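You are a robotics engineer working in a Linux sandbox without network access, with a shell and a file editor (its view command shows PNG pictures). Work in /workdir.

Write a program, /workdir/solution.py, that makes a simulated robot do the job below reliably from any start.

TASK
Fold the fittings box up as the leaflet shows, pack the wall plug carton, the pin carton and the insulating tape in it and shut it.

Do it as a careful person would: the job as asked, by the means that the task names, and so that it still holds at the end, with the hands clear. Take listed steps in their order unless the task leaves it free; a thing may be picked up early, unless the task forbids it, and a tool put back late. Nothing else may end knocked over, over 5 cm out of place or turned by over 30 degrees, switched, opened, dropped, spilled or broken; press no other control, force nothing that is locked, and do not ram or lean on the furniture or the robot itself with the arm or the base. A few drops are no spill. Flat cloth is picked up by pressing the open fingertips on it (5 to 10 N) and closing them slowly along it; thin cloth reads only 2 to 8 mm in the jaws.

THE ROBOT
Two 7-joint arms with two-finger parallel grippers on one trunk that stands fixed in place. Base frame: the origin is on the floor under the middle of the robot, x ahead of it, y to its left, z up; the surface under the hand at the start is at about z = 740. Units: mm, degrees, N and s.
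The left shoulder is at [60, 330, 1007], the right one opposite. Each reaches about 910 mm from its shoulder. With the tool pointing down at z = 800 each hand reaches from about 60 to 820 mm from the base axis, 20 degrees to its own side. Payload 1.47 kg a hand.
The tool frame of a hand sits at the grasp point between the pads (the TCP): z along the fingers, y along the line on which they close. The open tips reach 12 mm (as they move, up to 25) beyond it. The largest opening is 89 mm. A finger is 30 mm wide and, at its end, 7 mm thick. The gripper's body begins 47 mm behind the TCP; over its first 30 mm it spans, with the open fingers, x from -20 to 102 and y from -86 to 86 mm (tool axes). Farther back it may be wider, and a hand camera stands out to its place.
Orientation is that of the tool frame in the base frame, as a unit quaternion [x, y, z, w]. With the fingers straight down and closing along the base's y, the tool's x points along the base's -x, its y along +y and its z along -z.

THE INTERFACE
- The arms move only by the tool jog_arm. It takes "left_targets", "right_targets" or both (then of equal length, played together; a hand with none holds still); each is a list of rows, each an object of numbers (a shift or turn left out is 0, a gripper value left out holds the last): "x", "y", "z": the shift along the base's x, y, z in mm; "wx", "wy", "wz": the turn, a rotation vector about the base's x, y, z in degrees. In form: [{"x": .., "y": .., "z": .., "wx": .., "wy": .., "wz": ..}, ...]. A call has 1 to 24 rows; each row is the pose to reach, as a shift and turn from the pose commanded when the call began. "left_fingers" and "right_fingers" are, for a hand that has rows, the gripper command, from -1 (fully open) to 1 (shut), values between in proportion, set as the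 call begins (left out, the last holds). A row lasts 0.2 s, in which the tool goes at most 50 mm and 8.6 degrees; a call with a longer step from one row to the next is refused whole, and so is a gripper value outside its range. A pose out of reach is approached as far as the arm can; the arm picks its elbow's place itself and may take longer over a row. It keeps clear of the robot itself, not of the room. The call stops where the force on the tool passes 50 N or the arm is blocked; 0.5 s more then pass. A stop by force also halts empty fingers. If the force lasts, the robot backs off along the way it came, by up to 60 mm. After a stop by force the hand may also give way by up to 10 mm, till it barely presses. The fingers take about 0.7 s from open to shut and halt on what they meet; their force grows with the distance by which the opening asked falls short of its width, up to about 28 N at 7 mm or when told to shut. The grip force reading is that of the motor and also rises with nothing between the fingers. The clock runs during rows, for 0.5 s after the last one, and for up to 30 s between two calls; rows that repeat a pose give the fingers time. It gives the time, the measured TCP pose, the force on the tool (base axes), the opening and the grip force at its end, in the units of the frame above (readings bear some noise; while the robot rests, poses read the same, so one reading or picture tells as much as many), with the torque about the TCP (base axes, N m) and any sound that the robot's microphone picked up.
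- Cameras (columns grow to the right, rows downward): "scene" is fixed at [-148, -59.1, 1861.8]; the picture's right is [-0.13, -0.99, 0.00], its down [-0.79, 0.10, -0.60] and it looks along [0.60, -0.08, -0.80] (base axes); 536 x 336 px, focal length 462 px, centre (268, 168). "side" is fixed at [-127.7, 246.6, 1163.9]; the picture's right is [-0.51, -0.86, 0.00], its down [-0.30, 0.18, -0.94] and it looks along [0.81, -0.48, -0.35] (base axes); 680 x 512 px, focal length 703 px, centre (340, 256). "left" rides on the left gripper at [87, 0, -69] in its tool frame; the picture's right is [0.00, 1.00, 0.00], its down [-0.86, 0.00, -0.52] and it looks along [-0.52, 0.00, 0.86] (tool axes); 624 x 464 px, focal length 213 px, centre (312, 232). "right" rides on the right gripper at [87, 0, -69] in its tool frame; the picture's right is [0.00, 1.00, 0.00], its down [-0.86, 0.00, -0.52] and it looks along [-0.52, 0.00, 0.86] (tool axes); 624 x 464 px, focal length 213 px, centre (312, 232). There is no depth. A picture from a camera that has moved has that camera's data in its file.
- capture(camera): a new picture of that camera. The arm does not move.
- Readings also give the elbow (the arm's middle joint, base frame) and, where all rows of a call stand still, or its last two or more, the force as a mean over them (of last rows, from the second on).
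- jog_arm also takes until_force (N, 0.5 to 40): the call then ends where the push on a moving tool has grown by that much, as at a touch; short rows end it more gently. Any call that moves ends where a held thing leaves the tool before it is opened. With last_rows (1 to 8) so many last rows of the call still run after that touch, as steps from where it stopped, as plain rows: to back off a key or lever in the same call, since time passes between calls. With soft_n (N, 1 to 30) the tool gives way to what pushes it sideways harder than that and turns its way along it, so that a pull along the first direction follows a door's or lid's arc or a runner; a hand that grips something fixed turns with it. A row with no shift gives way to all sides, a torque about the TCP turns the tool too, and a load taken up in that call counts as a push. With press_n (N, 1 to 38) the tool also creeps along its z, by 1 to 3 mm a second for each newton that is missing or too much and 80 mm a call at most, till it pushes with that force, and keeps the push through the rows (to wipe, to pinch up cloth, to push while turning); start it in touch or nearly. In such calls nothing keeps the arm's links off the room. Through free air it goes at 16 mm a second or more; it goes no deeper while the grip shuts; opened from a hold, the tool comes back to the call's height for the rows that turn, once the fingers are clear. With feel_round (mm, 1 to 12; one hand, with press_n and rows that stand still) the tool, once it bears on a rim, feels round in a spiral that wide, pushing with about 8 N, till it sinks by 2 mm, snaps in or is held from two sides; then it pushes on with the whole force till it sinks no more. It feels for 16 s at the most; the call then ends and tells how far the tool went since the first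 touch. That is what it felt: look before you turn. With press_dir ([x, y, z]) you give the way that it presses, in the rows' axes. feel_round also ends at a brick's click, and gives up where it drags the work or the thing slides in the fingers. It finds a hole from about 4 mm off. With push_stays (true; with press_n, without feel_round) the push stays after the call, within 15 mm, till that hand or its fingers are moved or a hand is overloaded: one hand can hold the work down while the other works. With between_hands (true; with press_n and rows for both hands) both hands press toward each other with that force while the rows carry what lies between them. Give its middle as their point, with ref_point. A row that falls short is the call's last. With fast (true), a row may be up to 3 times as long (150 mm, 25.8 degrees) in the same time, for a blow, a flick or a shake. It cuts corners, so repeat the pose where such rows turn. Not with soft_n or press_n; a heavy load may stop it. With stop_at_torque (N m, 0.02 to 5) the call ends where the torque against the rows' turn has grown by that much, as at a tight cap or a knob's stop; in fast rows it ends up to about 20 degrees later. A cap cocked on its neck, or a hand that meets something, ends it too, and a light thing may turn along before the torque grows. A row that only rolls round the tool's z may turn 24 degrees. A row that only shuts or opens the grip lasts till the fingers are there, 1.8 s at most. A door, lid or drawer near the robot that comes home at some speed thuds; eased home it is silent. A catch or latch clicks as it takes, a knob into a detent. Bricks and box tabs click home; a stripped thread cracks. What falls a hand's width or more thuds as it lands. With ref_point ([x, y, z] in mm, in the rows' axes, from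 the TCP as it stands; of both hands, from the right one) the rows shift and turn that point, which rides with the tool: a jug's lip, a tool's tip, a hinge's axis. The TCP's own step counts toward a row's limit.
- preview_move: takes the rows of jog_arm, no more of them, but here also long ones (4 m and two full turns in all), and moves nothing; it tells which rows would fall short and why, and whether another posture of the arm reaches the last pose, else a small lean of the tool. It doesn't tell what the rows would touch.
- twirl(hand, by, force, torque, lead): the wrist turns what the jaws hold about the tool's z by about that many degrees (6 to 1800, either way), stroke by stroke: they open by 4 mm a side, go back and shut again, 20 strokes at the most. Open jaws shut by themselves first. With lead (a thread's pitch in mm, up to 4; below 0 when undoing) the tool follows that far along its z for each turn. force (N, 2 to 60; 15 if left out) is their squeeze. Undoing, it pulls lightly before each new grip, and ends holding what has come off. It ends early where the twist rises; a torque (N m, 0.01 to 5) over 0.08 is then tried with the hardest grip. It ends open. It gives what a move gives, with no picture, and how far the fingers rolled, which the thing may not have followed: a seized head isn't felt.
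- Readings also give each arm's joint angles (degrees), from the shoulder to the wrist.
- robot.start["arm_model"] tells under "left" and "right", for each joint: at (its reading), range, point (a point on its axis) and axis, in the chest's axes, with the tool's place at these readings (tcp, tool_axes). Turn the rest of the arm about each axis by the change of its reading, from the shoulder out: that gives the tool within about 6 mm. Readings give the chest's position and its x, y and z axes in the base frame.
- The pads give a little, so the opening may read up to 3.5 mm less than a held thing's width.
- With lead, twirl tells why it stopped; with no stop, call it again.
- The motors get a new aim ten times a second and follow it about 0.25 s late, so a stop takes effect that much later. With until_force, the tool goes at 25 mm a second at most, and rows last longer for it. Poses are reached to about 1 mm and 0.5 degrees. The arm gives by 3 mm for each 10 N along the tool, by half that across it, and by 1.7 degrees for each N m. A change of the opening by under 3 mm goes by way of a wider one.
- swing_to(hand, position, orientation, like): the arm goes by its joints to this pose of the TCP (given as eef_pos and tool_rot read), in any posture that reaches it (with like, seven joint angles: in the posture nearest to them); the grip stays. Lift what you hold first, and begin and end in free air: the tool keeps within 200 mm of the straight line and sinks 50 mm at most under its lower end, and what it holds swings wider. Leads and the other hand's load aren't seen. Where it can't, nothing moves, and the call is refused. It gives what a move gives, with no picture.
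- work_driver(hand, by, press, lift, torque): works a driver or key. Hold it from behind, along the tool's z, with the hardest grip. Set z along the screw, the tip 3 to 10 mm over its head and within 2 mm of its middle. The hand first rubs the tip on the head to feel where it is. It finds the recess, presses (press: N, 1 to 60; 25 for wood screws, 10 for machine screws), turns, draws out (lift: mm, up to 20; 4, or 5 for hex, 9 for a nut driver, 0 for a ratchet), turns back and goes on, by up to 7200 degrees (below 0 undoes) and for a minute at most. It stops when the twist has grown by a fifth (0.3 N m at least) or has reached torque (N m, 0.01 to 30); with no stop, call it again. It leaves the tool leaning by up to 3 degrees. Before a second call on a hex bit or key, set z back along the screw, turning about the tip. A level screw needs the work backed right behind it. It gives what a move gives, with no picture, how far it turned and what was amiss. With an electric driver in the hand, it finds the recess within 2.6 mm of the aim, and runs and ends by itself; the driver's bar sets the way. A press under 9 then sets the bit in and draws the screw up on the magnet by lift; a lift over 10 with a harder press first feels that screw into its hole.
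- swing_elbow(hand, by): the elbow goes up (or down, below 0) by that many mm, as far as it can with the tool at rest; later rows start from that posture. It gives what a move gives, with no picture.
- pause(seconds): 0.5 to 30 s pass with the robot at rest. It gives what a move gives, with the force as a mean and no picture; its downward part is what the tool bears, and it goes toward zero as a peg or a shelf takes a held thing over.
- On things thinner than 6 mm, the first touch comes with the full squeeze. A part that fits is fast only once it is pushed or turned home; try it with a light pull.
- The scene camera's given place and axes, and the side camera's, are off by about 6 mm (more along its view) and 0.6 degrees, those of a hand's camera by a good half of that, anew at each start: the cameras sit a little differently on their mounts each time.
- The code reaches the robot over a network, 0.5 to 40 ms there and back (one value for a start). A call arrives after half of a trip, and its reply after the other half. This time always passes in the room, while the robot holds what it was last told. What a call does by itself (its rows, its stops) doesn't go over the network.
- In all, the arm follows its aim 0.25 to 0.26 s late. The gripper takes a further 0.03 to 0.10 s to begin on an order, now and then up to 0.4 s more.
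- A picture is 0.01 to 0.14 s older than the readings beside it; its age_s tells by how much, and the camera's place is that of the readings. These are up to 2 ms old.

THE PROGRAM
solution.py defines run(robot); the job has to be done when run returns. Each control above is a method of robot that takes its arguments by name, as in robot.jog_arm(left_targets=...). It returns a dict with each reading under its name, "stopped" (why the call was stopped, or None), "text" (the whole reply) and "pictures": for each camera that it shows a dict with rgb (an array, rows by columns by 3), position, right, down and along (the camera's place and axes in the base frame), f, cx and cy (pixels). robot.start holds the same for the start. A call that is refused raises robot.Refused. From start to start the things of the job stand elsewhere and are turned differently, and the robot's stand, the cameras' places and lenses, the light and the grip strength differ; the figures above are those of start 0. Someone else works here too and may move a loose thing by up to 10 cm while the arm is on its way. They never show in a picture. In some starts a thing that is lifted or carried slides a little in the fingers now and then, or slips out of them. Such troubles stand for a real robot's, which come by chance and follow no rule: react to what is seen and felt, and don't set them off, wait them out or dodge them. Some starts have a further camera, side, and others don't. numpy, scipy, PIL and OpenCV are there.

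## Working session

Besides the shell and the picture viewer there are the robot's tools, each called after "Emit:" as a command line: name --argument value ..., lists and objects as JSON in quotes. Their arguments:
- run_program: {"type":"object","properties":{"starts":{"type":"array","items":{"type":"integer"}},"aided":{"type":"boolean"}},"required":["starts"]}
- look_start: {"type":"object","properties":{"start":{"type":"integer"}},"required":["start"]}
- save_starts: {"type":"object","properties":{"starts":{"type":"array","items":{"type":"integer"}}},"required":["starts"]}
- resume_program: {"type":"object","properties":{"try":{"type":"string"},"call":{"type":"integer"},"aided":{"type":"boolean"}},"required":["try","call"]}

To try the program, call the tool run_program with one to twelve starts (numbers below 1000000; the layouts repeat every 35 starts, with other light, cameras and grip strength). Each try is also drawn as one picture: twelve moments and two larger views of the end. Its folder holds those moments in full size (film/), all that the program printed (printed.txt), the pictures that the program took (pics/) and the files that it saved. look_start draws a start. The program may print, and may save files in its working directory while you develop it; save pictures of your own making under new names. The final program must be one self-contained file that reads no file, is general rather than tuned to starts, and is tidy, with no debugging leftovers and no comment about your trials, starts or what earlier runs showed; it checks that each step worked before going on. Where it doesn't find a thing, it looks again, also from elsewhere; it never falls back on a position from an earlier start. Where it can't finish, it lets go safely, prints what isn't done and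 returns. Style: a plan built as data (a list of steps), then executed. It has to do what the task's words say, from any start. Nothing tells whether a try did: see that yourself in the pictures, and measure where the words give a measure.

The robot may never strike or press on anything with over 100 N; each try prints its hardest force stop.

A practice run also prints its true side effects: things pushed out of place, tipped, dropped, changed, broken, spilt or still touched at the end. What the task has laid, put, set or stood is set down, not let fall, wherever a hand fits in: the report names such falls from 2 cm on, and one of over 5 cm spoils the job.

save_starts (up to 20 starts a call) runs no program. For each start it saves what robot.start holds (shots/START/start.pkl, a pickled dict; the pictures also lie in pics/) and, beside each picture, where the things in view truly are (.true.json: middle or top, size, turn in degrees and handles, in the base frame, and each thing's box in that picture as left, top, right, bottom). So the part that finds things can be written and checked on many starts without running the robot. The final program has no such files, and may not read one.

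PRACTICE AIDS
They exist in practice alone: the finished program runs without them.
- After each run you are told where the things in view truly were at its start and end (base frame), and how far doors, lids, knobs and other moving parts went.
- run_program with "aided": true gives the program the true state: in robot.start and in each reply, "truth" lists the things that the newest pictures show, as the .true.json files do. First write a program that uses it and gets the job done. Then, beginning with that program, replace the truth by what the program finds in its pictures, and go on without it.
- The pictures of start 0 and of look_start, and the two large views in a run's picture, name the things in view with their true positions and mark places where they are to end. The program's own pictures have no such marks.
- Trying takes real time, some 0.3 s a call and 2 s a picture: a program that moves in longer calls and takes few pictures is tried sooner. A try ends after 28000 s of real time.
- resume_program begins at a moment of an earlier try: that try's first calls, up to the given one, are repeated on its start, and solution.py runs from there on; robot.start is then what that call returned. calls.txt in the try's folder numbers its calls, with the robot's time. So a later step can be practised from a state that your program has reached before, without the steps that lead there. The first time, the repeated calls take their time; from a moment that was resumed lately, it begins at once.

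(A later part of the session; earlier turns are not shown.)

View /workdir/w/a.png

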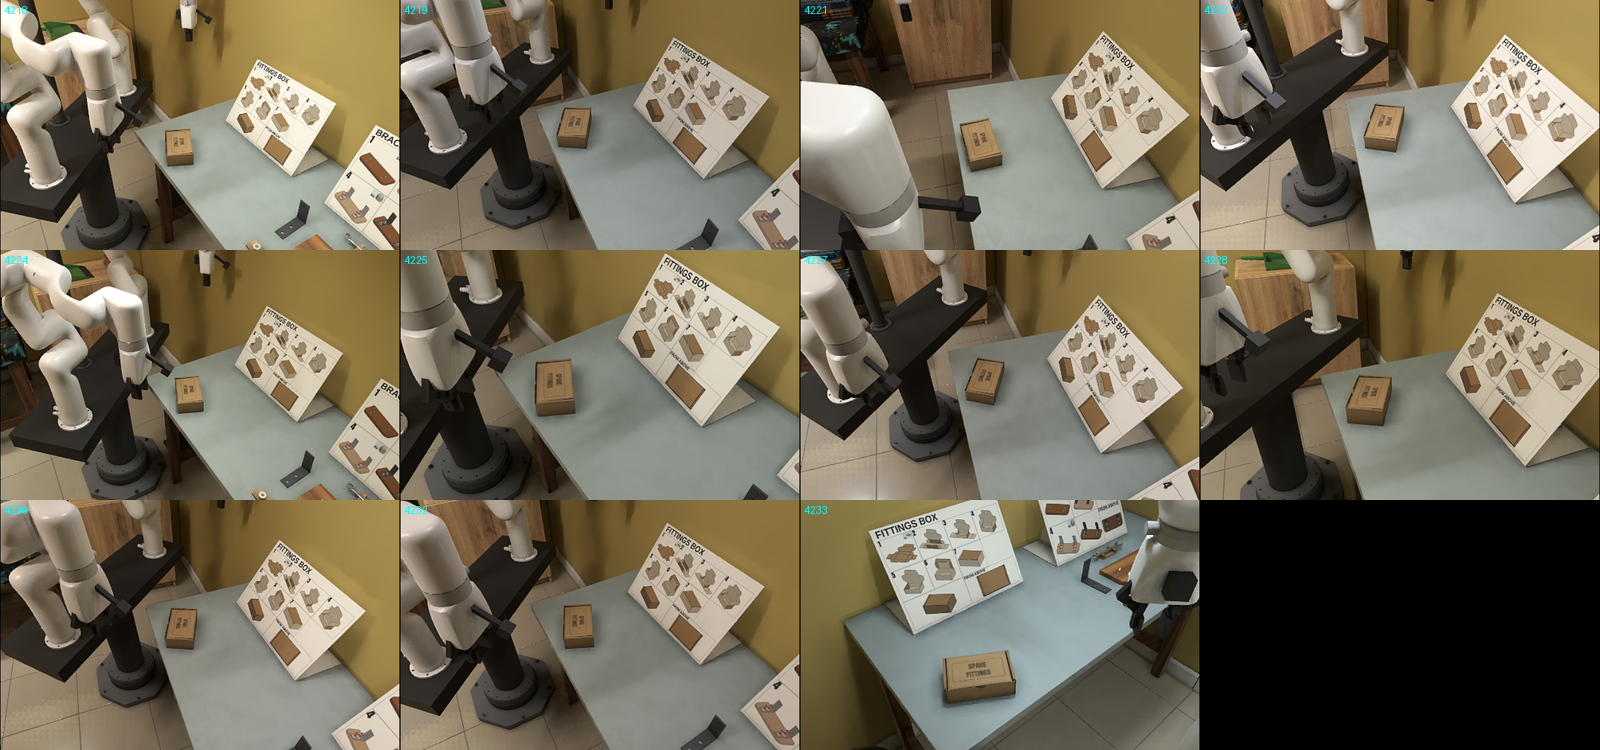

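```bash
cd /workdir && cmp solution.py w/final_083.py && echo same && python3 -c "import ast;ast.parse(open('solution.py').read());print('parses')" && wc -l solution.py && grep -nE "open\(|imwrite|imread|pickle|truth|np\.load|np\.save" solution.py | head
```

```text
same
parses
1816 solution.py
```

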